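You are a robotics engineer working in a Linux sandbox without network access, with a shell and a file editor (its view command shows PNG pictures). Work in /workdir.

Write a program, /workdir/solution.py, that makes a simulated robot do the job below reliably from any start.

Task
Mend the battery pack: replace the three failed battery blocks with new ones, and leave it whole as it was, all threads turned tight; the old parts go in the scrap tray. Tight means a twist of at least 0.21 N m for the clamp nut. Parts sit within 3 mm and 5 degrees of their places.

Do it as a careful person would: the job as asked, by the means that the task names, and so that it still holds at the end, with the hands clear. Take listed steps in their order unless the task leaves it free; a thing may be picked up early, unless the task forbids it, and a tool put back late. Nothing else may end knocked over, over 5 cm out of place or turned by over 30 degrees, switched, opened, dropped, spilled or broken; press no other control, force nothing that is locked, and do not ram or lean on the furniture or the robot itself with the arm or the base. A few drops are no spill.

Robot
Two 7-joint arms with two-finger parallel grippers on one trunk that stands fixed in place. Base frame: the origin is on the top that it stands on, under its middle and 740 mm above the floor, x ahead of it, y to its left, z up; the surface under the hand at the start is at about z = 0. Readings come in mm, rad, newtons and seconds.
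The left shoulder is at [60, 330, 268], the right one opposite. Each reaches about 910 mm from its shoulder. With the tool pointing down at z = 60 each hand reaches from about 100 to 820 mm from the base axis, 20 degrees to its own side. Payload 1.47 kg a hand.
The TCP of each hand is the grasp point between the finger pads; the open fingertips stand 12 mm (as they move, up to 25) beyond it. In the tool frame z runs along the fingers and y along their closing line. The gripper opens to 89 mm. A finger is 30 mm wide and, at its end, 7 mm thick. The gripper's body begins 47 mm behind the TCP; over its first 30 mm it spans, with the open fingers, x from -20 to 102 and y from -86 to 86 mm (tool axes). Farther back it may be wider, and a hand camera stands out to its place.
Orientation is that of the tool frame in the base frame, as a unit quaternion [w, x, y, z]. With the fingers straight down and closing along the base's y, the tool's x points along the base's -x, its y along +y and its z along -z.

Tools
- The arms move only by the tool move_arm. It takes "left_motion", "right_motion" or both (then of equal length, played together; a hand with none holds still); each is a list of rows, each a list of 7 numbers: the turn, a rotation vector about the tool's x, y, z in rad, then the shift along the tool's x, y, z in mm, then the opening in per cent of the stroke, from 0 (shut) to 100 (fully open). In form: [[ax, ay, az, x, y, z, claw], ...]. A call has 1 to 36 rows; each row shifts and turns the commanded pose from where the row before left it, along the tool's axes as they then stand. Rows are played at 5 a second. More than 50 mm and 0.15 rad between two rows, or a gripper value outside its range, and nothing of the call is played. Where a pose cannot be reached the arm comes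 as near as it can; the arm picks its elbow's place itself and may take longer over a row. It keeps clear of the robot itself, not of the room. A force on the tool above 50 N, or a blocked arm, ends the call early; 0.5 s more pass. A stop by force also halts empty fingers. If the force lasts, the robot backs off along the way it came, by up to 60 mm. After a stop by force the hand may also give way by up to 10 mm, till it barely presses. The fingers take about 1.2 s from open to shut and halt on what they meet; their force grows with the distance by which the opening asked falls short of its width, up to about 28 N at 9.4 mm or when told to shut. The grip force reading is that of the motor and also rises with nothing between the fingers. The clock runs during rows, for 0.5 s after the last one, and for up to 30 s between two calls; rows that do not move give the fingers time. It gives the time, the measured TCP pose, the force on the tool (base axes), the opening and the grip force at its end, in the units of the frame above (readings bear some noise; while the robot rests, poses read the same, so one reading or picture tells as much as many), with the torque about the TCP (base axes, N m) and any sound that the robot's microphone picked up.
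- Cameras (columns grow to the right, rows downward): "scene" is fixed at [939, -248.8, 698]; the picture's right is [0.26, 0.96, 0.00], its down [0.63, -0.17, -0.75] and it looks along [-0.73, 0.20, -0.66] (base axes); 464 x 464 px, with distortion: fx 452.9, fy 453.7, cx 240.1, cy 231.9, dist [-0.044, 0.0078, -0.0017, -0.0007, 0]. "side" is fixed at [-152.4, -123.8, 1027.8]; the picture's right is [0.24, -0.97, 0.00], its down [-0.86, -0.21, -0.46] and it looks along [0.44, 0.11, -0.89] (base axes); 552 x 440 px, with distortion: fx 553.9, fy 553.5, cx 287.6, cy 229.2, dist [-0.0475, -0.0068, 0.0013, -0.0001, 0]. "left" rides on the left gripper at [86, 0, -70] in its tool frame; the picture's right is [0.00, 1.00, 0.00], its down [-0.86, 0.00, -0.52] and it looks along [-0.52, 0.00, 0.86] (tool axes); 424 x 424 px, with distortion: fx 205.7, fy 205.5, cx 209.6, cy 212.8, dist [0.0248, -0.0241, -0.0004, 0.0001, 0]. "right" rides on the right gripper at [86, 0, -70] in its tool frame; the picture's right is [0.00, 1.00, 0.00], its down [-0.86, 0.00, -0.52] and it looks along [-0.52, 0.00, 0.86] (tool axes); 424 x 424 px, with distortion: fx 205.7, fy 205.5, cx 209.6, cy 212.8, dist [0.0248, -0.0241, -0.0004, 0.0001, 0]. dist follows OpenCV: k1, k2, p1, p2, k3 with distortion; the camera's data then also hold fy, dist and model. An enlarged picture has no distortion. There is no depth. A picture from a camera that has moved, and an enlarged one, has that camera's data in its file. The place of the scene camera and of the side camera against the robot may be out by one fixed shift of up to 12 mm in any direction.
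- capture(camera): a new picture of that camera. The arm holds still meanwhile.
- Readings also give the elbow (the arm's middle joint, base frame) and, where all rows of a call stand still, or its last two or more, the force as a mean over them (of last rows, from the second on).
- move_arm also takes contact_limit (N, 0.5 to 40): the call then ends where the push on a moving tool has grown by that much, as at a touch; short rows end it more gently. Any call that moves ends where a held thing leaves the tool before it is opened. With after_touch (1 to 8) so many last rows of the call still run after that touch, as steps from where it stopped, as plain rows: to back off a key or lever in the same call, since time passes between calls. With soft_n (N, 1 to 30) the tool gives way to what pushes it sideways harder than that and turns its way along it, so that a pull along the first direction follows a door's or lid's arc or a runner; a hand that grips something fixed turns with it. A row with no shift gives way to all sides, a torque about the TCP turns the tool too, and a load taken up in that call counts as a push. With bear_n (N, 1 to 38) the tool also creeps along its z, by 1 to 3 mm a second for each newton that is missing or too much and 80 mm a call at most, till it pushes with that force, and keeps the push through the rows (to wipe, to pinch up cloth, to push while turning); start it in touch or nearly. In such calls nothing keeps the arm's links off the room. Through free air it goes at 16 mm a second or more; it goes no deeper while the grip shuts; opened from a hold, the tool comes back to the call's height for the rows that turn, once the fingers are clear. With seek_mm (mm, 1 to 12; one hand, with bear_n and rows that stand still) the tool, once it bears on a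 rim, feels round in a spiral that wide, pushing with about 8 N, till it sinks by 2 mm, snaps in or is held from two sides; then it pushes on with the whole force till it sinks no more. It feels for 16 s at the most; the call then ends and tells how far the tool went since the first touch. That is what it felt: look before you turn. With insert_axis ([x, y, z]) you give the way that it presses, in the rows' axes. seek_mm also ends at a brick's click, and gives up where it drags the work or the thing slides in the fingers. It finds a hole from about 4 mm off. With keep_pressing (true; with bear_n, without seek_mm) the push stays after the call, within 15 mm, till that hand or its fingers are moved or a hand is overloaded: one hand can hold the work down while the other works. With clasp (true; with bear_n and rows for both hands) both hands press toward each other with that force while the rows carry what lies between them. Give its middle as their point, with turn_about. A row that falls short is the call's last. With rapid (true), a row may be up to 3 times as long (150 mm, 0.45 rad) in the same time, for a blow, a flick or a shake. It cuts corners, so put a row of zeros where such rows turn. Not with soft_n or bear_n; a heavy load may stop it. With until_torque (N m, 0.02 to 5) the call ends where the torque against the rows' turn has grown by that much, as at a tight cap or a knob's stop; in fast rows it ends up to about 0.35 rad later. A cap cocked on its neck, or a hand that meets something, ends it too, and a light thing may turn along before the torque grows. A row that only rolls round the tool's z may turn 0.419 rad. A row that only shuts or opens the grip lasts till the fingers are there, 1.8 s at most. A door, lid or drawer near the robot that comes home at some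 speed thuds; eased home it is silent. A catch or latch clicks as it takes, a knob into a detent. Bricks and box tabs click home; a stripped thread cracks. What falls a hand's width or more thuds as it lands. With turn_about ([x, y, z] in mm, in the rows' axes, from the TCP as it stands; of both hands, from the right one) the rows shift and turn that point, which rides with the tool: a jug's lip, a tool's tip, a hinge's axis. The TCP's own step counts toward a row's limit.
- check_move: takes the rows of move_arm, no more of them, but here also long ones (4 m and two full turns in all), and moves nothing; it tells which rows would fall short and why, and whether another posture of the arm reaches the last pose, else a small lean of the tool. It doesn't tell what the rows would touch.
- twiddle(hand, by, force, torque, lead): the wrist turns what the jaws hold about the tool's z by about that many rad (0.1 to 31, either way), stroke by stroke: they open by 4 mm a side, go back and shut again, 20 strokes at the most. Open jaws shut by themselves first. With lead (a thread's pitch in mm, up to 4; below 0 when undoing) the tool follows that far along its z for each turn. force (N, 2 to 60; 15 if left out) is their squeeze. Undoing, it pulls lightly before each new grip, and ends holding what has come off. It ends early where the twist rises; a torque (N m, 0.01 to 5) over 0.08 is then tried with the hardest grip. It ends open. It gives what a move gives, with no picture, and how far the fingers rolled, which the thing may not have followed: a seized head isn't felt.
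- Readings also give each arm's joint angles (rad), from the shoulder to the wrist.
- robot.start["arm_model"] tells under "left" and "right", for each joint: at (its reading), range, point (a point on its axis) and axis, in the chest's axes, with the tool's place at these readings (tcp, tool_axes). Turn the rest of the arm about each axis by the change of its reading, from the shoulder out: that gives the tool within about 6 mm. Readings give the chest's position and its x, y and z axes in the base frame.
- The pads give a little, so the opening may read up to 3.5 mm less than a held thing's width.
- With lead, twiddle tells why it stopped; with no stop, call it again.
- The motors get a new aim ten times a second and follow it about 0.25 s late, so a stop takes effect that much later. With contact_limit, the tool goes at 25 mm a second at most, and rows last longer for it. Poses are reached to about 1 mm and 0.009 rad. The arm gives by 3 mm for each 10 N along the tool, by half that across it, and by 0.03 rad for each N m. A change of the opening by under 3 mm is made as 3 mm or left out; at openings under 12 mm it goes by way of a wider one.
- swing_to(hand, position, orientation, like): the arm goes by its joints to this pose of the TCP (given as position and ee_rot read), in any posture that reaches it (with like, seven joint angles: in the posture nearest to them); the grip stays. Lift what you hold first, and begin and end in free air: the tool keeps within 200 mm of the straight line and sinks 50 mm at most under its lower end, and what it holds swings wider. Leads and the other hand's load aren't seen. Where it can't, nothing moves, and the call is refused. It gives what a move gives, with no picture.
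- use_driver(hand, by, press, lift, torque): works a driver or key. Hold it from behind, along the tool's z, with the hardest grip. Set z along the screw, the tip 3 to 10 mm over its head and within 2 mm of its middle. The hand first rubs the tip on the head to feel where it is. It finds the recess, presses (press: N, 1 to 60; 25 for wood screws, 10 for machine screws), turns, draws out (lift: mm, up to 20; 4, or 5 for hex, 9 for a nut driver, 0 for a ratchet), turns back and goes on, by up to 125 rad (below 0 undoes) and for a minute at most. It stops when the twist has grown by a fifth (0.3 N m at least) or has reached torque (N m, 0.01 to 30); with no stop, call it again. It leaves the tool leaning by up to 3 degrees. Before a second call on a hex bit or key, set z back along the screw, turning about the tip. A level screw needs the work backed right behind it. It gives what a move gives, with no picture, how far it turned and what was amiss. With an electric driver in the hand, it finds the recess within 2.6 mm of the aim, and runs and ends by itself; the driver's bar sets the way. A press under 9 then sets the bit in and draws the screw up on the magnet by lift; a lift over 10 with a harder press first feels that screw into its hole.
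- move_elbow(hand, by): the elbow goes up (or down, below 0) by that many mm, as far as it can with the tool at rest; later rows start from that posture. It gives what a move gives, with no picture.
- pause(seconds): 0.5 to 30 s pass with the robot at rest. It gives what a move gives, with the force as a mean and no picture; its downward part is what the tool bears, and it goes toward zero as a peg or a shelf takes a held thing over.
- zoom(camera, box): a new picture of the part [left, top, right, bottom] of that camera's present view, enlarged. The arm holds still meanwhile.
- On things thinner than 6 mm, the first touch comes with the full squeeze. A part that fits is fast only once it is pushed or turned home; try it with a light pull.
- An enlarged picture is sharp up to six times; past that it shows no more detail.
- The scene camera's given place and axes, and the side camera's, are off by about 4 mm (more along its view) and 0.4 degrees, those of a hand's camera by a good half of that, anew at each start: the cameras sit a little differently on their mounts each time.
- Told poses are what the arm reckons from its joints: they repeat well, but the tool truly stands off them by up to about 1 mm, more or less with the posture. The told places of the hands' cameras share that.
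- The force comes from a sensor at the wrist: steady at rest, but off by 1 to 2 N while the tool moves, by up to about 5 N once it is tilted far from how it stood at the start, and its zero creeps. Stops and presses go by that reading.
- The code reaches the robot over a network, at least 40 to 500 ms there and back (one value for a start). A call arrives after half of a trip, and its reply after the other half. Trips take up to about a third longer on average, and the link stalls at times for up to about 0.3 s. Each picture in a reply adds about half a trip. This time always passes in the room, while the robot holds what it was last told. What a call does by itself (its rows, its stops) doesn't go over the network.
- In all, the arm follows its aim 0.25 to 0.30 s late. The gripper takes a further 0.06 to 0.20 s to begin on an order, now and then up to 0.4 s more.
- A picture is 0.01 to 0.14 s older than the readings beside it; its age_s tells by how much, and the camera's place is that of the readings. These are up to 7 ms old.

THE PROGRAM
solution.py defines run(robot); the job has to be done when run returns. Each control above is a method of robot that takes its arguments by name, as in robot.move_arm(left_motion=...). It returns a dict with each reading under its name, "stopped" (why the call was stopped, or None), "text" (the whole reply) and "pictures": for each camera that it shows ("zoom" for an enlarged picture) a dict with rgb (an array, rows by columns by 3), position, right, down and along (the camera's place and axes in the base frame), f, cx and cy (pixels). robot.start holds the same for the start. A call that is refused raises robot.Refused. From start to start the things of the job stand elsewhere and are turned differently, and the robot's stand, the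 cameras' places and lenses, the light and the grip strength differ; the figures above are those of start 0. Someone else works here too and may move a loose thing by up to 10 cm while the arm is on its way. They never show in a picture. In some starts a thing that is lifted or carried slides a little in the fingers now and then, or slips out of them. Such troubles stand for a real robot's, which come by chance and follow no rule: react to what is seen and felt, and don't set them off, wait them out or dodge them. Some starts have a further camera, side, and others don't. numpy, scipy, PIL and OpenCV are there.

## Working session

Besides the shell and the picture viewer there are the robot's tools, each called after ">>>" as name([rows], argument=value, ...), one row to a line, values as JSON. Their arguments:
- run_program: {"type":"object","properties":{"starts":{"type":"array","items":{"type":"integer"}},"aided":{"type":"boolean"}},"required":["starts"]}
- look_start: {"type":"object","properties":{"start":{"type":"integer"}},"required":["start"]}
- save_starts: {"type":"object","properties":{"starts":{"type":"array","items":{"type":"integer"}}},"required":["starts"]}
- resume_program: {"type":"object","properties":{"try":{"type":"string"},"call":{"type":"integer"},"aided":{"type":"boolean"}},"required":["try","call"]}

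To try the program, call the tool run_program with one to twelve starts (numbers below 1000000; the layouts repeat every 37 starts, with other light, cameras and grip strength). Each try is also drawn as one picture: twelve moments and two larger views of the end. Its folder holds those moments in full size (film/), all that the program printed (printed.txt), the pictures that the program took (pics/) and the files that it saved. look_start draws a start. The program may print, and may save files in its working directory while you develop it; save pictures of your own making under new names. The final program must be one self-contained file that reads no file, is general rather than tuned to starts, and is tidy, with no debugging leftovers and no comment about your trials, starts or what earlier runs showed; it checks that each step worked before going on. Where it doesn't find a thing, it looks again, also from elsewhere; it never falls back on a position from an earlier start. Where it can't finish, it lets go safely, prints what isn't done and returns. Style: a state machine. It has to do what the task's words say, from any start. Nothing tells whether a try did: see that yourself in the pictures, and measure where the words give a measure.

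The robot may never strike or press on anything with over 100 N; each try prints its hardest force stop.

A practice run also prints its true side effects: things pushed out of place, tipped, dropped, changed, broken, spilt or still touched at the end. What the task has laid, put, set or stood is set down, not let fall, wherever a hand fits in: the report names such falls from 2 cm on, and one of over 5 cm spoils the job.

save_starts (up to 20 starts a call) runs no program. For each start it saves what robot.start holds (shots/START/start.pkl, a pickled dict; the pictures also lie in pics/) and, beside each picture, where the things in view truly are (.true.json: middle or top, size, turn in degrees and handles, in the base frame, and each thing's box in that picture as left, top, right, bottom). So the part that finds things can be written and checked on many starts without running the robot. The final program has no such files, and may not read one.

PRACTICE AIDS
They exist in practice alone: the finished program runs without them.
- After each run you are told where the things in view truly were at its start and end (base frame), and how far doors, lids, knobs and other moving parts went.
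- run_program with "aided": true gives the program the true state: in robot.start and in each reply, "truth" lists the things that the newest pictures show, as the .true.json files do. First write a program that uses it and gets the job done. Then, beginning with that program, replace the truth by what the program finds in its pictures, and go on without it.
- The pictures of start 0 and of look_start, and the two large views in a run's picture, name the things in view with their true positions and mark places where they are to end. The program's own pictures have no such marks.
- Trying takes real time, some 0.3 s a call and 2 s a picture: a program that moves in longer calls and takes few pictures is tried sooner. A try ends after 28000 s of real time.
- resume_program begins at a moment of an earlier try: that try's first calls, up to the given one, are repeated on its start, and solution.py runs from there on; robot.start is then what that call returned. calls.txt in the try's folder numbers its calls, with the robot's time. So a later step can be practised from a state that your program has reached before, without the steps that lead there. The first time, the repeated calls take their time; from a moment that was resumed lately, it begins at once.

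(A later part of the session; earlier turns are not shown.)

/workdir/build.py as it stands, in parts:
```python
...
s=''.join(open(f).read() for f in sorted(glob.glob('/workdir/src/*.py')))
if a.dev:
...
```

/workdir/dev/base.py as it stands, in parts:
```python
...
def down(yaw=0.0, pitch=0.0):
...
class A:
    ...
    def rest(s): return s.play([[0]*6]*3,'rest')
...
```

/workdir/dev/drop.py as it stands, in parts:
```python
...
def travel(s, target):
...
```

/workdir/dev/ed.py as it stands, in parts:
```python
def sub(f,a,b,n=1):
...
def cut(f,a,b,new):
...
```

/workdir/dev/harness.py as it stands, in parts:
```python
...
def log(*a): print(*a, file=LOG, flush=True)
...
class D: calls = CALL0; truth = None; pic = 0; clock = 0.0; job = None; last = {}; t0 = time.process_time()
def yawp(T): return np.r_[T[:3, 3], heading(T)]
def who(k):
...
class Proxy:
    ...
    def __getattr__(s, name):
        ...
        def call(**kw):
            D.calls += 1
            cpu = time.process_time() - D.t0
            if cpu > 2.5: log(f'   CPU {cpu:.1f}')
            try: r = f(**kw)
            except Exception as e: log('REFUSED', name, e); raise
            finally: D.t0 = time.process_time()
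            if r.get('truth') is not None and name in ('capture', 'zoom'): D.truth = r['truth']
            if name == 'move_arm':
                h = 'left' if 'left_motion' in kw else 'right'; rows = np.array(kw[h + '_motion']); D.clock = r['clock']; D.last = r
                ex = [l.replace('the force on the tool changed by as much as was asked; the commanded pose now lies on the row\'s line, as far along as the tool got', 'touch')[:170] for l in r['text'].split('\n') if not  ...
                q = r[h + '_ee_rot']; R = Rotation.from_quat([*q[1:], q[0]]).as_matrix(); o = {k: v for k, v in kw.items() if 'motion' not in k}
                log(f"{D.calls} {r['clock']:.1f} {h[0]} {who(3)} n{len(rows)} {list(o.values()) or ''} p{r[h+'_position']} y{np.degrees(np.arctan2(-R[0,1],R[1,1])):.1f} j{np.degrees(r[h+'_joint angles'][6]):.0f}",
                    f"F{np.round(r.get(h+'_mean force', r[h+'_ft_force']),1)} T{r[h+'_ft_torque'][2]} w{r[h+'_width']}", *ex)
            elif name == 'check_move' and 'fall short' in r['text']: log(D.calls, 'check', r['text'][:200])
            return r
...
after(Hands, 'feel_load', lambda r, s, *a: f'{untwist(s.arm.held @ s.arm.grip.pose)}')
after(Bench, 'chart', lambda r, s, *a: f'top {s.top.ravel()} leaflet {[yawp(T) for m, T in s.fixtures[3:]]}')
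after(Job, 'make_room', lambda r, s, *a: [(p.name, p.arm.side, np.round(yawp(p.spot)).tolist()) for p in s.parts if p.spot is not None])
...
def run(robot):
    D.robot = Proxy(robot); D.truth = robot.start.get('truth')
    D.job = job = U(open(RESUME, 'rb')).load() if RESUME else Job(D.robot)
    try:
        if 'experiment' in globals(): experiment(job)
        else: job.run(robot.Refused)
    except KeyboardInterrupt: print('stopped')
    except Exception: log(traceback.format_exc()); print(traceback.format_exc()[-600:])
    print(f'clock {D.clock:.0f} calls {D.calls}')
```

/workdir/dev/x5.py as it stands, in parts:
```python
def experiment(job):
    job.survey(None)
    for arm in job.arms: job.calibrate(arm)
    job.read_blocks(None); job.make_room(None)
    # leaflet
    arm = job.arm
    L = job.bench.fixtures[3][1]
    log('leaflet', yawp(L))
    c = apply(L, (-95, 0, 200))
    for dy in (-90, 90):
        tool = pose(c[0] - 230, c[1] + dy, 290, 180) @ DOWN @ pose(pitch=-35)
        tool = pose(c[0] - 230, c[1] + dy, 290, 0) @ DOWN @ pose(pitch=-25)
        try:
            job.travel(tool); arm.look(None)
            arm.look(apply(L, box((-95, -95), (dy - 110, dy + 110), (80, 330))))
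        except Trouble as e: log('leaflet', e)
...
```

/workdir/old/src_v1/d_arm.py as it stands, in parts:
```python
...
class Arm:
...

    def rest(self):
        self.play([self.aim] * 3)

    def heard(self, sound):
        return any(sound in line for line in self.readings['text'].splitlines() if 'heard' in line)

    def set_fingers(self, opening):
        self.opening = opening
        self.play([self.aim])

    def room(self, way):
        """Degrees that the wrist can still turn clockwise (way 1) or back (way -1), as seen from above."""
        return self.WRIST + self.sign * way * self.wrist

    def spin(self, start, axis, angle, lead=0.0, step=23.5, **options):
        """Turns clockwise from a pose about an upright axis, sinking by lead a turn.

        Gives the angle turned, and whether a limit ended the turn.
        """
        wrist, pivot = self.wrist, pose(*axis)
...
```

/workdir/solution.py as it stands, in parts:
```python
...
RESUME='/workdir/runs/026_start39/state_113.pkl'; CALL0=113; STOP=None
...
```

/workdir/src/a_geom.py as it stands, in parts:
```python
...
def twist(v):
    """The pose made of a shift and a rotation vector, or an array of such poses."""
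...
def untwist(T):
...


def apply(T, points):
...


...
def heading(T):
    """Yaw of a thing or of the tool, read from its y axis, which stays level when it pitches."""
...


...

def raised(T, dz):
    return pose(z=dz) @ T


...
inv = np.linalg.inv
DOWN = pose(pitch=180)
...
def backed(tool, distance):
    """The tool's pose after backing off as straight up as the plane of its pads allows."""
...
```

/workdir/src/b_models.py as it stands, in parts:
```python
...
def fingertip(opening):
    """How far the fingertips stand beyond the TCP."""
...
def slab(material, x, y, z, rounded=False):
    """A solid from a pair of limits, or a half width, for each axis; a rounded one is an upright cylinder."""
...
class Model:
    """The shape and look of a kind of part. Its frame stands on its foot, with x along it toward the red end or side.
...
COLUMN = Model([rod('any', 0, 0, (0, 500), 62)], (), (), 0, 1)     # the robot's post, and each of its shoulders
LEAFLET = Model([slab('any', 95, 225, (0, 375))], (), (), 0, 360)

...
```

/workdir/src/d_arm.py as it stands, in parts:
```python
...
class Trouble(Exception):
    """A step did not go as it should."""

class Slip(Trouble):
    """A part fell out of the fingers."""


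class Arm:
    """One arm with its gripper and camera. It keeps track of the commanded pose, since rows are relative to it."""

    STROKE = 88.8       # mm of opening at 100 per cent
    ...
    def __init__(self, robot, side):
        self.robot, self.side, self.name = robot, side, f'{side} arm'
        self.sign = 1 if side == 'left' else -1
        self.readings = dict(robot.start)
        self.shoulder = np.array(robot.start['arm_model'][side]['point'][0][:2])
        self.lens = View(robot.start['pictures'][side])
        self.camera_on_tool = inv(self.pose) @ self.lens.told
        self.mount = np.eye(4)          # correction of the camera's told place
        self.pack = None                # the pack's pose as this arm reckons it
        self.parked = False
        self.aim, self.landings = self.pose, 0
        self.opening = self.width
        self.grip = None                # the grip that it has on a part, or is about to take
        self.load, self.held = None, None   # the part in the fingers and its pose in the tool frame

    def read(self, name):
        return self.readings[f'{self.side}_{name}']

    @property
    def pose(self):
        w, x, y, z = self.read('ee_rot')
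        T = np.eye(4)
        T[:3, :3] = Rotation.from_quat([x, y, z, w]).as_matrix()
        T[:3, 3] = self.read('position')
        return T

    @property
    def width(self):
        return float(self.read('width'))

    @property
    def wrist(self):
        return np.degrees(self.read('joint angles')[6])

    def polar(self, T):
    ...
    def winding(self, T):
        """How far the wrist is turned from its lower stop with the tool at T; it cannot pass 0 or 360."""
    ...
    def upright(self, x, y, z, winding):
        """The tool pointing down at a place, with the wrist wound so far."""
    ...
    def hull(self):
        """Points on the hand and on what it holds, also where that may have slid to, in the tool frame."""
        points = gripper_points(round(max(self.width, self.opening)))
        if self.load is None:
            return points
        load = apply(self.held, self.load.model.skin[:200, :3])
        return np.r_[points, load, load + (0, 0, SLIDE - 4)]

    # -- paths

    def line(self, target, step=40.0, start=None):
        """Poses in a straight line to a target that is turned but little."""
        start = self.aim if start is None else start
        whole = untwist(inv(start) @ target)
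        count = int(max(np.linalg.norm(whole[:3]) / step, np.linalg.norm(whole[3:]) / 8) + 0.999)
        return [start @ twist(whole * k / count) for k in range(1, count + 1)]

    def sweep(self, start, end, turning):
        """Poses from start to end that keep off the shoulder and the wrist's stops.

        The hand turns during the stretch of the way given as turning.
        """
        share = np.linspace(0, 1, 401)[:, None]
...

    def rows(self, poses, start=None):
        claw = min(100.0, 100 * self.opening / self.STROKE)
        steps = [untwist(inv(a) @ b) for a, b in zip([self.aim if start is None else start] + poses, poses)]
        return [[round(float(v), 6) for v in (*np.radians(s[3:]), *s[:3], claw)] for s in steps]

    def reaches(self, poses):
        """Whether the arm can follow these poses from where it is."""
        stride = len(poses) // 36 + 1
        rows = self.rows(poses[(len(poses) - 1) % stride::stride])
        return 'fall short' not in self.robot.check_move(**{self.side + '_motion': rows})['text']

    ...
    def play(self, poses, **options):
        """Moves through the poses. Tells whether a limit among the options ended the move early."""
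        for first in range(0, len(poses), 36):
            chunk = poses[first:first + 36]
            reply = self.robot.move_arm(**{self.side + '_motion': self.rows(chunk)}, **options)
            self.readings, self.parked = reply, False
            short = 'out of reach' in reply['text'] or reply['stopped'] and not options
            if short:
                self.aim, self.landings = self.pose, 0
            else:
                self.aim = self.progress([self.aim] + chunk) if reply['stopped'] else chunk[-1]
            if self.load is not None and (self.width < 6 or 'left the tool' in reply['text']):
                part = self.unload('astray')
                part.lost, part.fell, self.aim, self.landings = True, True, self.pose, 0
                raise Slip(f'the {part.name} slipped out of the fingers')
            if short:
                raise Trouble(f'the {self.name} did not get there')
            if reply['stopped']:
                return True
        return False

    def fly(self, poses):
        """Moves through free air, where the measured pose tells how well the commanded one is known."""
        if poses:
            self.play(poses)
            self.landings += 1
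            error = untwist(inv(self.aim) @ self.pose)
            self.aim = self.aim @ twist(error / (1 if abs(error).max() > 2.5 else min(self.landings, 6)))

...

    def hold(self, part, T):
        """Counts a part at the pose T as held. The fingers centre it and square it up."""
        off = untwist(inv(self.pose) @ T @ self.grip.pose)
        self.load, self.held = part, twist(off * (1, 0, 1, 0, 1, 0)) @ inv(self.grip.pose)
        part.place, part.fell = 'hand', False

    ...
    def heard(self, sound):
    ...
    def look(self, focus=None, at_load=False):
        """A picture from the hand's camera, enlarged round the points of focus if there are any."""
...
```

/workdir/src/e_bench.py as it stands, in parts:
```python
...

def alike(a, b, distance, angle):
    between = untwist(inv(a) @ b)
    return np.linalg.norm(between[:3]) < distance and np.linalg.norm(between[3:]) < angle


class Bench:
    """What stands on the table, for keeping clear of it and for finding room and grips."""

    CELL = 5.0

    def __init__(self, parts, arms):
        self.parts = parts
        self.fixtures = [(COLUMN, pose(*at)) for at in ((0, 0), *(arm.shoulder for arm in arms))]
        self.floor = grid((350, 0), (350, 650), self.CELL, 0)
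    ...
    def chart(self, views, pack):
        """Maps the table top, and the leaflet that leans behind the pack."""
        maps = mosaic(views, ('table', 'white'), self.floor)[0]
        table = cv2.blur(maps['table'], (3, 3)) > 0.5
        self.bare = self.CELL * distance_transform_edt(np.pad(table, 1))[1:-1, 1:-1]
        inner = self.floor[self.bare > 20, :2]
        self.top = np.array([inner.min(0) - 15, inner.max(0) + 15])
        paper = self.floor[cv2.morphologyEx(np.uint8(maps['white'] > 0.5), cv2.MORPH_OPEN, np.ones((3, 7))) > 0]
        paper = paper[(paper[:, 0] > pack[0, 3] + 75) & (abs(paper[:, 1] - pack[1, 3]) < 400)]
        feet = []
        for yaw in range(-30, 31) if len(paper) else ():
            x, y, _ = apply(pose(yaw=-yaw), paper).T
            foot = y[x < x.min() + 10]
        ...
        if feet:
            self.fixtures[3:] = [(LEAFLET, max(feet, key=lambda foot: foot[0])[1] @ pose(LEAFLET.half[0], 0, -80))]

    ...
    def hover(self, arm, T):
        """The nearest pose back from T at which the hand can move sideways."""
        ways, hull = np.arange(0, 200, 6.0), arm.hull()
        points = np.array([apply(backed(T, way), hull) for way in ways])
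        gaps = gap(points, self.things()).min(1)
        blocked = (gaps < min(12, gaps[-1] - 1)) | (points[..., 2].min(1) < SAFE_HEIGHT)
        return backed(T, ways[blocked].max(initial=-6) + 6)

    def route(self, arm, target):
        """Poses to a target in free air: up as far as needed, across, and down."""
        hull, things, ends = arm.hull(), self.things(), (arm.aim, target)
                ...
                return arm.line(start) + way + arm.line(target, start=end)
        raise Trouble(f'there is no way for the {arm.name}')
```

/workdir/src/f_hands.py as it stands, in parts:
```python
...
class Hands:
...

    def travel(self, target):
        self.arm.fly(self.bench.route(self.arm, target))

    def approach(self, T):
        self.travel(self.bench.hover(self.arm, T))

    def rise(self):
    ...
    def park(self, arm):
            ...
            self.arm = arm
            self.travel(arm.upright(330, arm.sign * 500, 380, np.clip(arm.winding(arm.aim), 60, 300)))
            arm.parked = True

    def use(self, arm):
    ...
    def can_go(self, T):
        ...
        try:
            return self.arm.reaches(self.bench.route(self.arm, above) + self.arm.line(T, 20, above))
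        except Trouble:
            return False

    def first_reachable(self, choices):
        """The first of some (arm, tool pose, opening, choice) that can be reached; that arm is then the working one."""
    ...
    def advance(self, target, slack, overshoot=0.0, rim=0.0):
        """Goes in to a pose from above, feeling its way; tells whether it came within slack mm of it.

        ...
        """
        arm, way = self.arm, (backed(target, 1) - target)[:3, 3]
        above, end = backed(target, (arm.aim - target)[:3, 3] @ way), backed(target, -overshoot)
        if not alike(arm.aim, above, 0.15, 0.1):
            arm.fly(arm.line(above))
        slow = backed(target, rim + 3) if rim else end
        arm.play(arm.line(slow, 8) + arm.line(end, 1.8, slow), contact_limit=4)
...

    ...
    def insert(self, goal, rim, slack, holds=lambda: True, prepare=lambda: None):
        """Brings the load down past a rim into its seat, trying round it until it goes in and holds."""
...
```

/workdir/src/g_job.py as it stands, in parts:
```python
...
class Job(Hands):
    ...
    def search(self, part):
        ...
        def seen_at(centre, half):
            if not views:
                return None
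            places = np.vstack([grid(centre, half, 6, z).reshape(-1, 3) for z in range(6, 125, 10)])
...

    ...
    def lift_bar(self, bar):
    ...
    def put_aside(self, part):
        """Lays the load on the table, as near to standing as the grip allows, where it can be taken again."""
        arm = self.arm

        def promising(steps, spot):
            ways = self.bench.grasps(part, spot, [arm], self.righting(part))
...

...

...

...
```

```bash
cd /workdir && grep -v '^[0-9]' runs/027_start39/log.txt | cut -c1-330
```

```text
start t225.5 p[438.5, -253.2, 209.9] y-31.3 j[ 150.   19. -141.  135.   14.   61. -149.] e[26.1, -272.0, 558.1] stopped None ["right joints allow a turn about the tool's z of: [6.283, -0.524]"]
elbow t227.3 p[438.5, -254.1, 209.5] y-31.4 j[ 174.   16. -164.  136.    5.   59. -141.] e[32.0, -313.2, 564.0] stopped None ['right hand out of reach, approached as far as the arm can: row 1']
elbow t228.4 p[438.6, -254.0, 209.7] y-31.4 j[ 174.   16. -164.  136.    5.   59. -141.] e[32.0, -311.9, 564.1] stopped None ['right hand out of reach, approached as far as the arm can: row 1']
travel t234.3 p[330.3, -399.5, 380.7] y165.4 j[ 103.   51. -146.  122.   26.  103.  -34.] e[44.0, -127.0, 485.0] stopped None ["right joints allow a turn about the tool's z of: [4.538, -2.967]"]
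elbow t236.0 p[330.7, -399.9, 380.8] y165.4 j[ 147.   38. -169.  124.    7.   94.   -9.] e[-52.0, -245.8, 531.0] stopped None ['right hand out of reach, approached as far as the arm can: row 1']
swing t240.6 p[330.4, -399.8, 381.0] y165.5 j[-14. -37.  -0. 124.  -0.  93.   0.] e[-69.1, -297.8, 534.1] stopped None []
travel t243.4 p[366.5, -199.3, 190.1] y-157.0 j[  4. -26.  18. 147.   9.  58.  -7.] e[-22.9, -318.9, 554.1] stopped None ["right joints allow a turn about the tool's z of: [3.84, -3.142]"]
stroke t247.8 p[366.5, -200.2, 189.8] y-16.8 j[  28.  -25.   -5.  147.   -3.   57. -138.] e[-5.2, -368.9, 556.0] stopped None ["right joints allow a turn about the tool's z of: [6.283, -0.698]"]
stroke t255.7 p[367.0, -200.5, 189.6] y62.7 j[-25. -34.  43. 146.  26.  62. 118.] e[-44.8, -242.2, 532.1] stopped None ["right joints allow a turn about the tool's z of: [1.396, -5.585]"]
stroke t263.7 p[366.6, -200.1, 189.7] y-17.0 j[  28.  -25.   -5.  147.   -2.   57. -138.] e[-3.0, -368.9, 556.0] stopped None ["right joints allow a turn about the tool's z of: [6.283, -0.698]"]
stroke t271.5 p[366.9, -200.4, 189.7] y62.9 j[-24. -34.  43. 146.  25.  62. 118.] e[-44.1, -243.2, 533.1] stopped None ["right joints allow a turn about the tool's z of: [1.396, -5.585]"]
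stroke t279.4 p[366.8, -200.4, 189.9] y-16.9 j[  28.  -25.   -5.  147.   -2.   57. -138.] e[-4.0, -368.9, 556.1] stopped None ["right joints allow a turn about the tool's z of: [6.283, -0.698]"]
stroke t287.4 p[366.5, -200.0, 189.6] y62.9 j[-23. -33.  42. 146.  25.  62. 119.] e[-44.0, -247.0, 534.2] stopped None ["right joints allow a turn about the tool's z of: [1.396, -5.585]"]
stroke t295.4 p[366.5, -200.2, 189.6] y-17.0 j[  30.  -25.   -6.  147.   -3.   57. -137.] e[-2.1, -371.9, 556.2] stopped None ["right joints allow a turn about the tool's z of: [6.283, -0.698]"]
stroke t303.2 p[366.9, -200.4, 190.0] y62.9 j[-23. -33.  42. 146.  25.  62. 119.] e[-44.1, -247.0, 534.1] stopped None ["right joints allow a turn about the tool's z of: [1.396, -5.585]"]
stroke t311.1 p[366.4, -199.8, 190.3] y-16.8 j[  29.  -25.   -6.  147.   -3.   57. -138.] e[-3.0, -371.0, 555.9] stopped None ["right joints allow a turn about the tool's z of: [6.283, -0.698]"]
stroke t319.1 p[366.5, -200.0, 189.7] y63.0 j[-23. -33.  42. 146.  25.  62. 119.] e[-44.1, -247.1, 533.9] stopped None ["right joints allow a turn about the tool's z of: [1.396, -5.585]"]
stroke t327.1 p[366.4, -199.7, 190.5] y-16.7 j[  29.  -25.   -6.  147.   -3.   57. -138.] e[-3.0, -371.2, 556.0] stopped None ["right joints allow a turn about the tool's z of: [6.283, -0.698]"]
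stroke t335.1 p[366.4, -200.5, 190.3] y63.1 j[-22. -33.  41. 146.  24.  62. 119.] e[-43.9, -250.0, 535.1] stopped None ["right joints allow a turn about the tool's z of: [1.396, -6.283]"]
elbow t336.4 p[366.6, -200.3, 189.9] y63.3 j[ -5. -27.  26. 147.  14.  59. 128.] e[-30.1, -299.1, 549.8] stopped None ['right hand out of reach, approached as far as the arm can: row 1']
elbow t337.7 p[366.6, -200.3, 189.8] y63.3 j[ 12. -25.  10. 147.   5.  57. 135.] e[-17.0, -337.0, 555.1] stopped None ['right hand out of reach, approached as far as the arm can: row 1']
spin t340.8 p[366.8, -200.4, 190.1] y-16.3 j[  63.  -31.  -37.  146.  -21.   61. -123.] e[36.2, -445.0, 541.9] stopped None ["right joints allow a turn about the tool's z of: [6.283, -1.571]"]
spin t344.0 p[366.1, -200.8, 189.6] y74.9 j[ 15. -25.   8. 147.   4.  58. 125.] e[-13.8, -342.1, 555.9] stopped None ["right joints allow a turn about the tool's z of: [1.571, -6.283]"]
spin t347.2 p[366.4, -199.8, 190.0] y-14.8 j[  63.  -31.  -37.  146.  -21.   61. -124.] e[37.0, -446.9, 541.1] stopped None ["right joints allow a turn about the tool's z of: [6.283, -1.571]"]
spin t350.3 p[366.7, -200.2, 190.3] y75.5 j[ 14. -25.   9. 147.   5.  57. 123.] e[-14.9, -339.8, 556.1] stopped None ["right joints allow a turn about the tool's z of: [1.571, -6.283]"]
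spin t353.5 p[366.4, -200.1, 189.5] y-15.7 j[  62.  -30.  -36.  147.  -21.   60. -124.] e[34.8, -444.1, 542.0] stopped None ["right joints allow a turn about the tool's z of: [6.283, -1.571]"]
spin t356.7 p[366.8, -200.4, 189.6] y75.0 j[ 15. -25.   8. 147.   4.  57. 124.] e[-14.0, -342.1, 555.9] stopped None ["right joints allow a turn about the tool's z of: [1.571, -6.283]"]
spin t359.8 p[366.3, -200.1, 189.7] y-15.2 j[  62.  -30.  -36.  147.  -20.   60. -125.] e[35.1, -442.8, 542.0] stopped None ["right joints allow a turn about the tool's z of: [6.283, -1.571]"]
spin t363.0 p[367.0, -200.5, 189.7] y74.8 j[ 14. -25.   9. 147.   4.  57. 124.] e[-14.1, -340.1, 556.0] stopped None ["right joints allow a turn about the tool's z of: [1.571, -6.283]"]
spin t366.1 p[366.8, -200.5, 190.0] y-15.3 j[  63.  -30.  -37.  146.  -21.   61. -124.] e[37.1, -445.1, 542.1] stopped None ["right joints allow a turn about the tool's z of: [6.283, -1.571]"]
spin t369.4 p[366.8, -200.4, 190.1] y75.2 j[ 14. -25.   9. 147.   5.  57. 124.] e[-15.0, -340.0, 556.1] stopped None ["right joints allow a turn about the tool's z of: [1.571, -6.283]"]
spin t372.6 p[366.2, -200.2, 189.6] y-15.9 j[  63.  -30.  -37.  146.  -21.   61. -124.] e[35.9, -444.9, 541.8] stopped None ["right joints allow a turn about the tool's z of: [6.283, -1.571]"]
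spin t375.8 p[366.3, -200.1, 190.0] y75.5 j[ 13. -25.   9. 147.   5.  58. 123.] e[-15.9, -338.9, 556.2] stopped None ["right joints allow a turn about the tool's z of: [1.571, -6.283]"]
elbow t376.8 p[366.7, -200.4, 189.5] y75.7 j[ 13. -25.   9. 147.   5.  57. 123.] e[-14.9, -338.9, 556.0] stopped None ['right hand out of reach, approached as far as the arm can: row 1']
elbow t377.9 p[366.7, -200.4, 189.6] y75.7 j[ 13. -25.   9. 147.   5.  57. 123.] e[-14.9, -338.9, 556.0] stopped None ['right hand out of reach, approached as far as the arm can: row 1']
swing t378.9 p[366.7, -200.5, 189.5] y75.7 j[ 16. -25.   7. 147.   4.  57. 124.] e[-13.1, -343.9, 556.0] stopped None []
travel t385.5 p[560.3, -350.3, 150.0] y-62.2 j[  20.   12.  -24.  117.    6.   53. -125.] e[168.0, -312.0, 544.9] stopped None ["right joints allow a turn about the tool's z of: [5.76, -0.873]"]
elbow t386.6 p[560.1, -349.9, 149.8] y-62.2 j[  20.   12.  -24.  117.    6.   52. -125.] e[168.0, -312.0, 544.9] stopped None ['right hand out of reach, approached as far as the arm can: row 1']
travel t393.2 p[300.3, -249.5, 149.2] y78.1 j[ 11. -41.   8. 165.   6.  56. 115.] e[-90.0, -350.1, 524.1] stopped None ["right joints allow a turn about the tool's z of: [1.745, -6.109]"]
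elbow t394.2 p[300.6, -249.6, 149.3] y78.2 j[ 11. -40.   8. 164.   6.  56. 115.] e[-89.0, -350.0, 525.1] stopped None ['right hand out of reach, approached as far as the arm can: row 1']
```

```bash
cd /workdir && cat > dev/x7.py <<'EOF'
def experiment(job):
    arm = job.arms[1]; job.arm = arm; R = D.robot
    def show(tag, r=None):
        if r is not None: arm.readings = r
        r = arm.readings
        log(tag, f"t{r['clock']} p{arm.read('position')} y{heading(arm.pose):.2f} j{np.degrees(arm.read('joint angles')).round()} e{arm.read('elbow')} stopped {r['stopped']}")
    def swing(T, like):
        x, y, z, w = Rotation.from_matrix(T[:3, :3]).as_quat()
        try: show('swing', R.swing_to(hand='right', position=T[:3, 3].tolist(), orientation=[w, x, y, z], like=np.radians(like).tolist()))
        except Exception as e: log('ERR', e)
        arm.aim = arm.pose
    job.travel(arm.upright(500, -480, 400, 180)); show('travel')
    T = pose(500, -480, 400, 180) @ DOWN
    swing(T, [arm.polar(T)[1], 0, 0, 100, 0, 80, arm.winding(T) - 180])
    for d in (0.004, 0.02, 0.04, 0.07, 0.14):
        for k in range(3):
            show(f'shift {d}', R.move_arm(right_motion=[[0, 0, 0, d, 0, 0, 100]] * 36))
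    for d in (0.00004, 0.0004, 0.0014):
        for k in range(3):
            show(f'turn {d}', R.move_arm(right_motion=[[0, 0, d, 0, 0, 0, 100]] * 36))
    for k in range(10):
        show('down', R.move_elbow(hand='right', by=-10)); show('up', R.move_elbow(hand='right', by=100))
        show('still', R.move_arm(right_motion=[[0, 0, 0, 0, 0, 5, 100], [0, 0, 0, 0, 0, -5, 100]]))
EOF
python build.py --dev --resume runs/026_start39/state_113.pkl --extra dev/x7.py
```

```text
1927 lines
```

>>> resume_program(try="026_start39", call=113, aided=true)

```text
start 39: the program ran to its end; ended at 465 s after 56 calls; force stops 0; side effects: none; picture: runs/028_start39/film.png
truly, at the start (base frame, mm): battery block middle [480.0, 45.0, 33.0], turned -38.0 degrees; battery block middle [365.0, 3.0, 39.0], turned -90.0 degrees; battery block middle [430.0, 154.0, 33.0], turned -120.0 degrees; battery block middle [365.0, -81.0, 39.0], turned -90.0 degrees; battery block middle [365.0, -123.0, 39.0], turned -90.0 degrees; battery block middle [238.0, 227.0, 33.0], turned -69.0 degrees; clamp bar middle [365.0, -60.0, 80.0], turned -90.0 degrees; red bus bar middle [403.0, -60.0, 84.0], turned -90.0 degrees; black bus bar middle [327.0, -60.0, 84.0], turned -90.0 degrees; clamp nut middle [365.0, 80.0, 91.0], turned -90.0 degrees; clamp nut middle [365.0, -200.0, 91.0], turned -90.0 degrees; failed battery block middle [365.0, 45.0, 39.0], turned -90.0 degrees; failed battery block middle [365.0, -39.0, 39.0], turned -90.0 degrees; failed battery block middle [365.0, -165.0, 39.0], turned -90.0 degrees; scrap tray top [345.0, -390.0, 4.0], turned -90.0 degrees; scrap tray middle [345.0, -390.0, 20.0], turned -90.0 degrees
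truly, at the end (base frame, mm): battery block middle [480.0, 45.0, 33.0], turned -38.0 degrees; battery block middle [365.0, 3.0, 39.0], turned -90.0 degrees; battery block middle [430.0, 154.0, 33.0], turned -120.0 degrees; battery block middle [365.0, -81.0, 39.0], turned -90.0 degrees; battery block middle [365.0, -123.0, 39.0], turned -90.0 degrees; battery block middle [238.0, 227.0, 33.0], turned -69.0 degrees; clamp bar middle [365.0, -60.0, 80.0], turned -90.0 degrees; red bus bar middle [403.0, -60.0, 84.0], turned -90.0 degrees; black bus bar middle [327.0, -60.0, 84.0], turned -90.0 degrees; clamp nut middle [365.0, 80.0, 91.0], turned -90.0 degrees; clamp nut middle [479.0, -283.0, 14.0], turned -112.0 degrees; failed battery block middle [365.0, 45.0, 39.0], turned -90.0 degrees; failed battery block middle [365.0, -39.0, 39.0], turned -90.0 degrees; failed battery block middle [365.0, -165.0, 39.0], turned -90.0 degrees; scrap tray top [345.0, -391.0, 4.0], turned -90.0 degrees; scrap tray middle [345.0, -391.0, 20.0], turned -90.0 degrees
clock 465 calls 169
```

```bash
cd /workdir && grep -v '^[0-9]' runs/028_start39/log.txt | cut -c1-200
```

```text
travel t231.9 p[500.5, -480.2, 400.9] y161.00 j[ 106.    1. -126.   89.    1.   91.   -1.] e[108.1, -341.0, 562.1] stopped None
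swing t235.4 p[500.2, -480.2, 400.2] y-180.00 j[ 155.    1. -174.   89.    0.   91.  -19.] e[106.1, -345.0, 561.9] stopped None
shift 0.004 t243.4 p[500.2, -480.2, 400.3] y179.89 j[ 155.    1. -174.   89.    0.   91.  -19.] e[106.1, -345.0, 561.9] stopped None
shift 0.004 t251.3 p[500.2, -480.2, 400.3] y179.89 j[ 155.    1. -174.   89.    0.   91.  -19.] e[106.1, -345.0, 561.9] stopped None
shift 0.004 t259.3 p[500.2, -480.2, 400.3] y179.89 j[ 155.    1. -174.   89.    0.   91.  -19.] e[106.1, -345.0, 561.9] stopped None
shift 0.02 t267.3 p[500.2, -480.2, 400.3] y179.89 j[ 155.    1. -174.   89.    0.   91.  -19.] e[106.1, -345.0, 561.9] stopped None
shift 0.02 t275.2 p[500.2, -480.2, 400.3] y179.89 j[ 155.    1. -174.   89.    0.   91.  -19.] e[106.1, -345.0, 561.9] stopped None
shift 0.02 t283.2 p[500.2, -480.2, 400.3] y179.89 j[ 155.    1. -174.   89.    0.   91.  -19.] e[106.1, -345.0, 561.9] stopped None
shift 0.04 t291.1 p[500.2, -480.2, 400.3] y179.89 j[ 155.    1. -174.   89.    0.   91.  -19.] e[106.1, -345.0, 561.9] stopped None
shift 0.04 t299.1 p[500.2, -480.2, 400.3] y179.89 j[ 155.    1. -174.   89.    0.   91.  -19.] e[106.1, -345.0, 561.9] stopped None
shift 0.04 t307.1 p[500.2, -480.2, 400.3] y179.89 j[ 155.    1. -174.   89.    0.   91.  -19.] e[106.1, -345.0, 561.9] stopped None
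shift 0.07 t315.0 p[503.3, -479.9, 400.0] y179.89 j[ 155.    0. -174.   89.    0.   91.  -19.] e[108.8, -346.9, 560.8] stopped None
shift 0.07 t323.0 p[507.2, -479.6, 399.9] y179.89 j[ 155.   -1. -174.   88.    0.   92.  -19.] e[112.1, -348.0, 560.0] stopped None
shift 0.07 t331.0 p[510.4, -480.3, 399.7] y179.89 j[ 155.   -1. -173.   87.    0.   92.  -18.] e[116.0, -348.9, 560.1] stopped None
shift 0.14 t338.9 p[514.1, -480.3, 399.6] y179.89 j[ 130.   -2. -147.   86.   -1.   92.  -17.] e[118.0, -354.9, 559.1] stopped None
shift 0.14 t346.9 p[518.2, -479.9, 400.1] y179.89 j[ 130.   -3. -147.   85.   -2.   92.  -17.] e[120.9, -358.1, 558.1] stopped None
shift 0.14 t354.9 p[521.1, -479.9, 399.9] y179.89 j[ 131.   -4. -147.   85.   -2.   92.  -16.] e[123.1, -360.1, 556.9] stopped None
turn 4e-05 t362.8 p[521.1, -479.9, 400.0] y179.89 j[ 131.   -4. -147.   85.   -2.   92.  -16.] e[123.1, -360.1, 556.9] stopped None
turn 4e-05 t370.8 p[521.1, -479.9, 400.0] y179.89 j[ 131.   -4. -147.   85.   -2.   92.  -16.] e[123.1, -360.1, 556.9] stopped None
turn 4e-05 t378.7 p[521.1, -479.9, 399.9] y179.89 j[ 131.   -4. -147.   85.   -2.   92.  -16.] e[123.1, -360.1, 556.9] stopped None
turn 0.0004 t386.7 p[521.4, -480.0, 400.0] y179.43 j[ 131.   -4. -147.   85.   -2.   92.  -16.] e[124.0, -360.0, 556.9] stopped None
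turn 0.0004 t394.7 p[521.4, -480.0, 400.0] y178.40 j[ 130.   -4. -147.   85.   -2.   92.  -15.] e[124.0, -360.0, 556.9] stopped None
turn 0.0004 t402.6 p[521.4, -480.0, 399.9] y177.94 j[ 130.   -4. -147.   85.   -2.   92.  -14.] e[124.0, -360.0, 556.9] stopped None
turn 0.0014 t410.6 p[521.4, -480.0, 399.7] y174.96 j[ 130.   -4. -146.   85.   -2.   92.  -11.] e[124.0, -360.0, 556.9] stopped None
turn 0.0014 t418.6 p[521.4, -480.0, 399.5] y171.85 j[ 130.   -4. -146.   85.   -2.   92.   -8.] e[123.1, -359.9, 556.9] stopped None
turn 0.0014 t426.5 p[521.4, -479.9, 400.3] y169.56 j[ 130.   -4. -146.   85.   -2.   92.   -6.] e[124.0, -361.0, 557.1] stopped None
down t428.3 p[521.9, -479.9, 400.1] y169.33 j[  93.  -13. -101.   84.  -12.   93.    2.] e[115.9, -401.0, 551.8] stopped None
up t429.6 p[521.8, -479.9, 400.0] y169.33 j[ 106.   -7. -119.   84.   -6.   92.   -3.] e[120.1, -375.0, 555.8] stopped None
still t430.8 p[521.7, -480.0, 400.1] y169.33 j[ 105.   -7. -118.   84.   -6.   92.   -3.] e[119.9, -375.9, 556.0] stopped None
down t432.1 p[521.8, -480.1, 400.2] y169.33 j[  93.  -13. -101.   84.  -13.   93.    2.] e[115.9, -402.0, 551.8] stopped None
up t433.4 p[521.6, -480.2, 399.9] y169.33 j[ 106.   -7. -119.   84.   -6.   92.   -3.] e[120.1, -374.9, 556.0] stopped None
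still t434.6 p[521.8, -480.0, 399.7] y169.33 j[ 105.   -7. -118.   84.   -6.   92.   -3.] e[120.1, -376.1, 556.1] stopped None
down t435.9 p[521.8, -480.2, 399.7] y169.33 j[  93.  -13. -100.   84.  -13.   93.    2.] e[115.0, -402.9, 551.0] stopped None
up t437.3 p[521.6, -480.7, 399.6] y169.33 j[ 106.   -7. -119.   85.   -6.   92.   -3.] e[119.9, -375.0, 555.9] stopped None
still t438.5 p[521.6, -480.3, 399.9] y169.33 j[ 105.   -7. -118.   84.   -6.   92.   -3.] e[119.9, -375.0, 555.9] stopped None
down t439.8 p[521.6, -480.5, 400.0] y169.33 j[  93.  -13. -101.   84.  -13.   93.    2.] e[115.2, -402.0, 551.1] stopped None
up t441.1 p[521.5, -480.6, 400.0] y169.33 j[ 102.   -8. -114.   84.   -7.   92.   -2.] e[118.9, -379.1, 555.8] stopped None
still t442.3 p[521.6, -480.3, 399.6] y169.33 j[ 102.   -8. -114.   84.   -7.   92.   -2.] e[118.9, -379.1, 555.8] stopped None
down t443.6 p[521.6, -480.4, 399.7] y169.33 j[  93.  -13. -100.   84.  -13.   93.    2.] e[114.9, -402.9, 551.0] stopped None
up t444.9 p[521.5, -480.7, 399.8] y169.33 j[ 106.   -7. -119.   84.   -6.   92.   -3.] e[120.0, -374.9, 556.1] stopped None
still t446.1 p[521.5, -480.4, 399.5] y169.33 j[ 105.   -7. -118.   85.   -6.   92.   -3.] e[120.0, -374.9, 556.1] stopped None
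down t447.4 p[521.9, -479.9, 400.0] y169.33 j[  93.  -13. -100.   84.  -13.   93.    2.] e[114.9, -401.9, 551.1] stopped None
up t448.7 p[521.8, -479.9, 400.0] y169.33 j[ 103.   -7. -116.   85.   -6.   92.   -3.] e[119.9, -376.9, 556.1] stopped None
still t449.9 p[521.9, -479.6, 399.9] y169.33 j[ 103.   -7. -116.   84.   -6.   92.   -2.] e[120.1, -378.0, 556.0] stopped None
down t451.2 p[521.8, -479.8, 400.2] y169.33 j[  92.  -13. -100.   84.  -13.   94.    3.] e[115.0, -404.0, 550.8] stopped None
up t452.6 p[521.7, -479.9, 400.3] y169.33 j[ 103.   -7. -116.   84.   -6.   92.   -2.] e[119.8, -378.1, 556.1] stopped None
still t453.7 p[521.7, -480.0, 400.2] y169.33 j[ 103.   -7. -115.   84.   -7.   92.   -2.] e[119.8, -378.1, 556.1] stopped None
down t455.0 p[521.8, -480.0, 400.2] y169.33 j[  93.  -13. -100.   84.  -13.   94.    3.] e[114.9, -404.0, 551.0] stopped None
up t456.4 p[521.8, -480.0, 400.3] y169.33 j[ 103.   -8. -115.   84.   -7.   92.   -2.] e[120.0, -379.1, 556.0] stopped None
still t457.5 p[521.8, -480.0, 399.9] y169.33 j[ 102.   -8. -115.   84.   -7.   92.   -2.] e[119.0, -378.9, 555.9] stopped None
down t458.9 p[521.8, -480.0, 400.1] y169.33 j[  93.  -13. -100.   84.  -13.   93.    2.] e[115.0, -404.0, 550.9] stopped None
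up t460.2 p[521.7, -480.3, 400.1] y169.33 j[ 102.   -8. -115.   84.   -7.   92.   -2.] e[118.9, -379.0, 556.0] stopped None
still t461.4 p[521.8, -480.0, 399.7] y169.33 j[ 102.   -8. -114.   85.   -7.   92.   -2.] e[118.9, -379.0, 556.0] stopped None
down t462.7 p[521.9, -480.1, 399.8] y169.33 j[  93.  -13. -100.   84.  -13.   93.    2.] e[115.1, -402.9, 551.2] stopped None
up t464.0 p[521.7, -480.3, 399.8] y169.33 j[ 102.   -8. -115.   84.   -7.   92.   -2.] e[119.0, -378.9, 556.1] stopped None
still t465.1 p[521.8, -480.1, 400.4] y169.33 j[ 102.   -8. -114.   84.   -7.   93.   -2.] e[119.0, -378.9, 556.1] stopped None
```

```bash
cd /workdir && cp -r src old/src_v2b && cat dev/ed.py && python - <<'EOF'
import sys; sys.path.insert(0,'dev')
from ed import *
sub(D,'''class Slip(Trouble):
    """A part fell out of the fingers."""
''','''class Slip(Trouble):
    """A part fell out of the fingers."""


class Blocked(Trouble):
    """An arm did not get to a pose."""
''')
sub(D,'''        self.parked = False
        self.aim, self.landings''','''        self.parked = False
        self.barred = []                # poses that it did not get to
        self.popped = False             # a bus bar was heard to come off its pins
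        self.aim, self.landings''')
sub(D,'''    @property
    def wrist(self):
        return np.degrees(self.read('joint angles')[6])
''','''    @property
    def wrist(self):
        return np.degrees(self.read('joint angles')[6])

    @property
    def flipped(self):
        """Whether the upper arm has rolled round, which takes the shoulder to its stop."""
        return np.cos(self.read('joint angles')[2]) < 0
''')
sub(D,'''    # -- paths

''','''    # -- paths

    def back(self, T, distance):
        """The tool's pose after backing off: straight up with a load, else along its pads."""
        return backed(T, distance) if self.load is None else raised(T, distance)

''')
cut(D,'    def rows(self, poses, start=None):','    def reaches(','''    def rows(self, poses):
        """Rows through the poses. The arm takes them rounded, so each makes up for what the last left out."""
        claw, at, rows = min(100.0, 100 * self.opening / self.STROKE), self.aim, []
        for T in poses:
            step = untwist(inv(at) @ T)
            turn, shift = np.radians(step[3:]).round(4), step[:3].round(1)
            rows.append([*turn.tolist(), *shift.tolist(), float(claw)])
            at = at @ twist([*shift, *np.degrees(turn)])
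        return rows

''')
sub(D,'''        stride = len(poses) // 36 + 1
''','''        if any(alike(T, barred, 40, 20) for T, barred in product(poses, self.barred)):
            return False
        stride = len(poses) // 36 + 1
''')
sub(D,'''            self.readings, self.parked = reply, False
''','''            self.readings, self.parked = reply, False
            self.popped |= self.heard('pop')
''')
sub(D,'''                raise Trouble(f'the {self.name} did not get there')
''','''                self.barred += [self.pose] if reply['stopped'] and 'leant' in reply['text'] else []
                raise Blocked(f'the {self.name} did not get there')
''')
sub(D,'''    def hold(self, part, T):''','''    def lift_elbow(self):
        """Brings the elbow back up if it has drifted to the side."""
        if abs(np.sin(self.read('joint angles')[1:3]).prod()) > 0.2:
            self.readings = self.robot.move_elbow(hand=self.side, by=300)

    def unflip(self):
        """Swings into the plain posture for the present pose. The hand swings wide on the way."""
        x, y, z, w = Rotation.from_matrix(self.aim[:3, :3]).as_quat().tolist()
        like = np.radians([-self.sign * self.polar(self.aim)[1], -35, 0, 120, 0, 95, self.wrist])
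        self.readings = self.robot.swing_to(hand=self.side, position=self.aim[:3, 3].tolist(),
                                            orientation=[w, x, y, z], like=like.tolist())
        self.aim, self.landings = self.pose, 0

    def hold(self, part, T):''')
cut(E,'def alike(a, b','class Bench','')
sub(A,'''def raised(T, dz):''','''def alike(a, b, distance, angle):
    between = untwist(inv(a) @ b)
    return np.linalg.norm(between[:3]) < distance and np.linalg.norm(between[3:]) < angle


def raised(T, dz):''')
sub(E,'''        points = np.array([apply(backed(T, way), hull) for way in ways])''','''        points = np.array([apply(arm.back(T, way), hull) for way in ways])''')
sub(E,'''        return backed(T, ways[blocked].max(initial=-6) + 6)''','''        return arm.back(T, ways[blocked].max(initial=-6) + 6)''')
sub(E,'''        """Maps the table top, and the leaflet that leans behind the pack."""''','''        """Maps the table top and the leaflet that leans behind the pack. Beyond the top's sides there may be walls."""''')
sub(E,'''        paper = self.floor[cv2''','''        self.fixtures += [(WALL, pose(350, side * (max(side * edge, 540) + 120), 0, 90 * side))
                          for side, edge in zip((-1, 1), self.top[:, 1])]
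        paper = self.floor[cv2''')
sub(E,'''            self.fixtures[3:] = [(LEAFLET, max(feet, key=lambda foot: foot[0])[1] @ pose(LEAFLET.half[0], 0, -80))]''','''            self.fixtures.append((LEAFLET, max(feet, key=lambda foot: foot[0])[1] @ pose(LEAFLET.half[0], 0, -80)))''')
sub(E,'''        self.fixtures += [(WALL, pose(350, side * (max(side * edge, 540) + 120), 0, 90 * side))''','''        self.fixtures += [(WALL, pose(350, side * (max(side * edge, 540) + 120 + WALL.half[1])))''')
sub(B,'''LEAFLET = Model(''','''WALL = Model([slab('any', 700, 200, (0, 1000))], (), (), 0, 180)
LEAFLET = Model(''')
cut(F,'    def travel(self, target):','    def approach(','''    def rest(self):
        """Takes the working arm to its own side, and back into the plain posture."""
        arm = self.arm
        arm.fly(self.bench.route(arm, arm.upright(330, arm.sign * 500, 380, np.clip(arm.winding(arm.aim), 60, 300))))
        if arm.flipped:
            arm.unflip()
        arm.lift_elbow()

    def route(self, target):
        """Poses to a target in free air, once the working arm is in a posture to set out from."""
        self.arm.lift_elbow()
        if self.arm.flipped:
            self.rest()
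        return self.bench.route(self.arm, target)

    def travel(self, target):
        self.arm.fly(self.route(target))

''')
sub(F,'''            self.travel(arm.upright(330, arm.sign * 500, 380, np.clip(arm.winding(arm.aim), 60, 300)))
            arm.parked = True''','''            arm.lift_elbow()
            self.rest()
            arm.parked = True''')
sub(F,'''        try:
            return self.arm.reaches(self.bench.route(self.arm, above) + self.arm.line(T, 20, above))
        except Trouble:
            return False
''','''        route = self.route(above)
        return route is not None and self.arm.reaches(route + self.arm.line(T, 20, above))
''')
sub(E,'''        """Poses to a target in free air: up as far as needed, across, and down."""''','''        """Poses to a target in free air: up as far as needed, across, and down. None if there is no way."""''')
sub(E,'''        raise Trouble(f'there is no way for the {arm.name}')''','''        return None''')
sub(D,'''        if poses:
            self.play(poses)
            self.landings''','''        if poses is None:
            raise Trouble(f'there is no way for the {self.name}')
        if poses:
            self.play(poses)
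            self.landings''')
sub(F,'''        arm, way = self.arm, (backed(target, 1) - target)[:3, 3]
        above, end = backed(target, (arm.aim - target)[:3, 3] @ way), backed(target, -overshoot)''','''        arm = self.arm
        way = (arm.back(target, 1) - target)[:3, 3]
        above, end = arm.back(target, (arm.aim - target)[:3, 3] @ way), arm.back(target, -overshoot)''')
sub(F,'''        slow = backed(target, rim + 3) if rim else end''','''        slow = arm.back(target, rim + 3) if rim else end''')
sub(H,'''[yawp(T) for m, T in s.fixtures[3:]]''','''[yawp(T) for m, T in s.fixtures[5:]]''')
sub(H,'''            elif name == 'check_move' and''','''            elif name in ('move_elbow', 'swing_to'):
                h = kw['hand']; log(f"{D.calls} {r['clock']:.1f} {h[0]} POSTURE {name} {who(3)} p{r[h+'_position']} j{np.degrees(r[h+'_joint angles']).round()} e{r[h+'_elbow']}")
            elif name == 'check_move' and''')
sub(H,'''    try:
        if 'experiment' in''','''    for arm in job.arms:
        for k, v in dict(barred=[], popped=False).items(): arm.__dict__.setdefault(k, v)
    if RESUME and len(job.bench.fixtures) == 4:
        job.bench.fixtures[3:3] = [(WALL, pose(350, side * (max(side * edge, 540) + 120 + WALL.half[1]))) for side, edge in zip((-1, 1), job.bench.top[:, 1])]
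    try:
        if 'experiment' in''')
EOF
cat > dev/x8.py <<'EOF'
def experiment(job):
    R = D.robot
    def truth(part):
        job.arm.look(None)
        t = [t for t in D.truth if t['name'] == part.name]
        if not t: R.capture(camera='scene'); t = [t for t in D.truth if t['name'] == part.name]
        t = t[0]; log('TRUE', part.name, t['centre'], t['yaw'], t.get('tilt')); return t
    def stroke(part, t, u, half, h0, fwd, up, step=2.5):
        arm = job.arm; c = np.array(t['centre'], float)
        u = np.array([-np.sin(np.radians(t['yaw'])), np.cos(np.radians(t['yaw'])), 0]) * np.sign(np.array([-np.sin(np.radians(t['yaw'])), np.cos(np.radians(t['yaw'])), 0]) @ u)
        p = c + u * (-half - 2.5 + 28)
        tools = [pose(p[0], p[1], h0 + fingertip(56), t['yaw'] + k) @ DOWN for k in (0, 180)]
        tool = min(tools, key=lambda T: abs(arm.winding(T) - 180))
        arm.opening = 56; part.lost = True
        job.approach(tool); job.advance(tool, 2)
        arm.play(arm.line(pose(*(u * fwd + (0, 0, up))) @ tool, step), contact_limit=8)
        job.rise()
        log(f'STROKE h0 {h0} fwd {fwd} up {up}')
        return truth(part)
    def series(part, u, half):
        t = truth(part)
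        for h0, fwd, up in ((3, 25, 22), (3, 25, 15), (2, 22, 25), (5, 25, 20), (3, 28, 20), (3, 25, 22)):
            for k in range(2):
                if (t.get('tilt') or 0) < 20: t = stroke(part, t, -u, half, 12, 24, 10)
            if (t.get('tilt') or 0) < 20: return
            t = stroke(part, t, u, 12.5, h0, fwd, up)
    c = job.clamp; u = -c.pose[:3, 2] * (1, 1, 0); job.use(job.arms[1])
    series(c, u / np.linalg.norm(u), 6)
    bar = job.bus_bars[1]
    job.lift_bar(bar); job.put_aside(bar)
    series(bar, bar.pose[:3, 1], 7)
EOF
python build.py --dev --resume runs/026_start47/state_230.pkl --extra dev/x8.py
```

```text
def sub(f,a,b,n=1):
    s=open(f).read(); assert s.count(a)>=1,(f,a); assert n!=1 or s.count(a)==1,(f,a,s.count(a)); open(f,'w').write(s.replace(a,b))
def cut(f,a,b,new):
    s=open(f).read(); i=s.index(a); j=s.index(b,i+1) if b else len(s); open(f,'w').write(s[:i]+new+s[j:])
A='src/a_geom.py'; B='src/b_models.py'; C='src/c_vision.py'; D='src/d_arm.py'; E='src/e_bench.py'; F='src/f_hands.py'; G='src/g_job.py'; H='dev/harness.py'
1998 lines
```

>>> resume_program(try="026_start47", call=230, aided=true)

```text
start 47: the program ran to its end; ended at 503 s after 43 calls; force stops 0; side effects: none; picture: runs/029_start47/film.png
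truly, at the start (base frame, mm): battery block middle [133.0, 215.0, 33.0], turned 156.0 degrees; battery block middle [365.0, 3.0, 39.0], turned -90.0 degrees; battery block middle [206.0, -62.0, 33.0], turned 153.0 degrees; battery block middle [365.0, -81.0, 39.0], turned -90.0 degrees; battery block middle [365.0, -123.0, 39.0], turned -90.0 degrees; battery block middle [360.0, 253.0, 33.0], turned -24.0 degrees; clamp bar middle [365.0, -60.0, 80.0], turned -90.0 degrees; red bus bar middle [403.0, -60.0, 84.0], turned -90.0 degrees; black bus bar middle [327.0, -60.0, 84.0], turned -90.0 degrees; clamp nut middle [365.0, 80.0, 91.0], turned -90.0 degrees; clamp nut middle [365.0, -200.0, 91.0], turned -90.0 degrees; failed battery block middle [365.0, 45.0, 39.0], turned -90.0 degrees; failed battery block middle [365.0, -39.0, 39.0], turned -90.0 degrees; failed battery block middle [365.0, -165.0, 39.0], turned -90.0 degrees; scrap tray top [345.0, -390.0, 4.0], turned -90.0 degrees; leaflet middle [538.0, 32.0, 133.0], turned -89.0 degrees
truly, at the end (base frame, mm): battery block middle [133.0, 215.0, 33.0], turned 156.0 degrees; battery block middle [365.0, 2.0, 39.0], turned -90.0 degrees; battery block middle [206.0, -62.0, 33.0], turned 153.0 degrees; battery block middle [366.0, -81.0, 39.0], turned -90.0 degrees; battery block middle [366.0, -123.0, 39.0], turned -90.0 degrees; battery block middle [360.0, 253.0, 33.0], turned -24.0 degrees; clamp bar middle [212.0, -593.0, 9.0], turned -19.0 degrees; red bus bar middle [404.0, -60.0, 86.0], turned -90.0 degrees; black bus bar middle [328.0, -61.0, 84.0], turned -90.0 degrees; clamp nut middle [103.0, -131.0, 15.0], turned 7.0 degrees; clamp nut middle [559.0, -353.0, 15.0], turned 83.0 degrees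; failed battery block middle [365.0, 45.0, 39.0], turned -90.0 degrees; failed battery block middle [365.0, -39.0, 39.0], turned -90.0 degrees; failed battery block middle [366.0, -166.0, 39.0], turned -90.0 degrees; scrap tray top [345.0, -390.0, 4.0], turned -90.0 degrees; battery cradle middle [366.0, -61.0, 43.0], turned -90.0 degrees
ile "solution.py", line 1344, in set_down
    self.let_go(*((place, levelled(arm.pose @ arm.held, spot[2, 3])) if arm.grip.cost == 0 else ('astray',)))
    ~~~~~~~~~~~^^^^^^^^^^^^^^^^^^^^^^^^^^^^^^^^^^^^^^^^^^^^^^^^^^^^^^^^^^^^^^^^^^^^^^^^^^^^^^^^^^^^^^^^^^^^^^
  File "solution.py", line 1317, in let_go
    part, tool = arm.unload(place), arm.aim
                 ~~~~~~~~~~^^^^^^^
  File "solution.py", line 845, in unload
    part.place, part.pose = place, self.pose @ self.held
    ^^^^^^^^^^
AttributeError: 'NoneType' object has no attribute 'place' and no __dict__ for setting new attributes

clock 503 calls 273
```

```bash
cd /workdir && grep  'TRUE\|STROKE\|POSTURE\|Error\|TROUBLE\|touch' runs/029_start47/log.txt | cut -c1-200
```

```text
TRUE clamp bar [226.0, -542.0, 9.0] -19.0 104
STROKE h0 3 fwd 25 up 22
TRUE clamp bar [225.0, -549.0, 9.0] -19.0 104
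237 430.5 r POSTURE move_elbow travel/route p[214.0, -577.8, 106.4] j[-30. -27. -31. 161. -19.  44. -25.] e[-33.2, -307.2, 549.8]
STROKE h0 3 fwd 25 up 15
TRUE clamp bar [221.0, -564.0, 9.0] -19.0 104
243 441.2 r POSTURE move_elbow travel/route p[213.1, -585.2, 105.5] j[-45. -23. -15. 161.  -9.  42. -34.] e[3.1, -292.0, 557.9]
STROKE h0 2 fwd 22 up 25
TRUE clamp bar [219.0, -568.0, 9.0] -19.0 104
STROKE h0 5 fwd 25 up 20
TRUE clamp bar [217.0, -575.0, 9.0] -19.0 104
STROKE h0 3 fwd 28 up 20
TRUE clamp bar [214.0, -586.0, 9.0] -19.0 104
STROKE h0 3 fwd 25 up 22
TRUE clamp bar [212.0, -593.0, 9.0] -19.0 104
265 485.0 l POSTURE move_elbow can_go/route p[331.6, 498.8, 380.2] j[  -8.  -31.  -16.  119.   -8.   91. -111.] e[-49.9, 328.0, 544.8]
269 492.5 l POSTURE move_elbow can_go/route p[327.0, -118.0, 99.9] j[ 28.  23.  34. 114. -17.  48. -19.] e[181.8, 233.0, 522.0]
271 493.7 l POSTURE move_elbow travel/route p[327.3, -117.8, 99.6] j[ 45.  20.  16. 115.  -7.  47. -26.] e[155.1, 217.0, 526.9]
AttributeError: 'NoneType' object has no attribute 'place' and no __dict__ for setting new attributes
```

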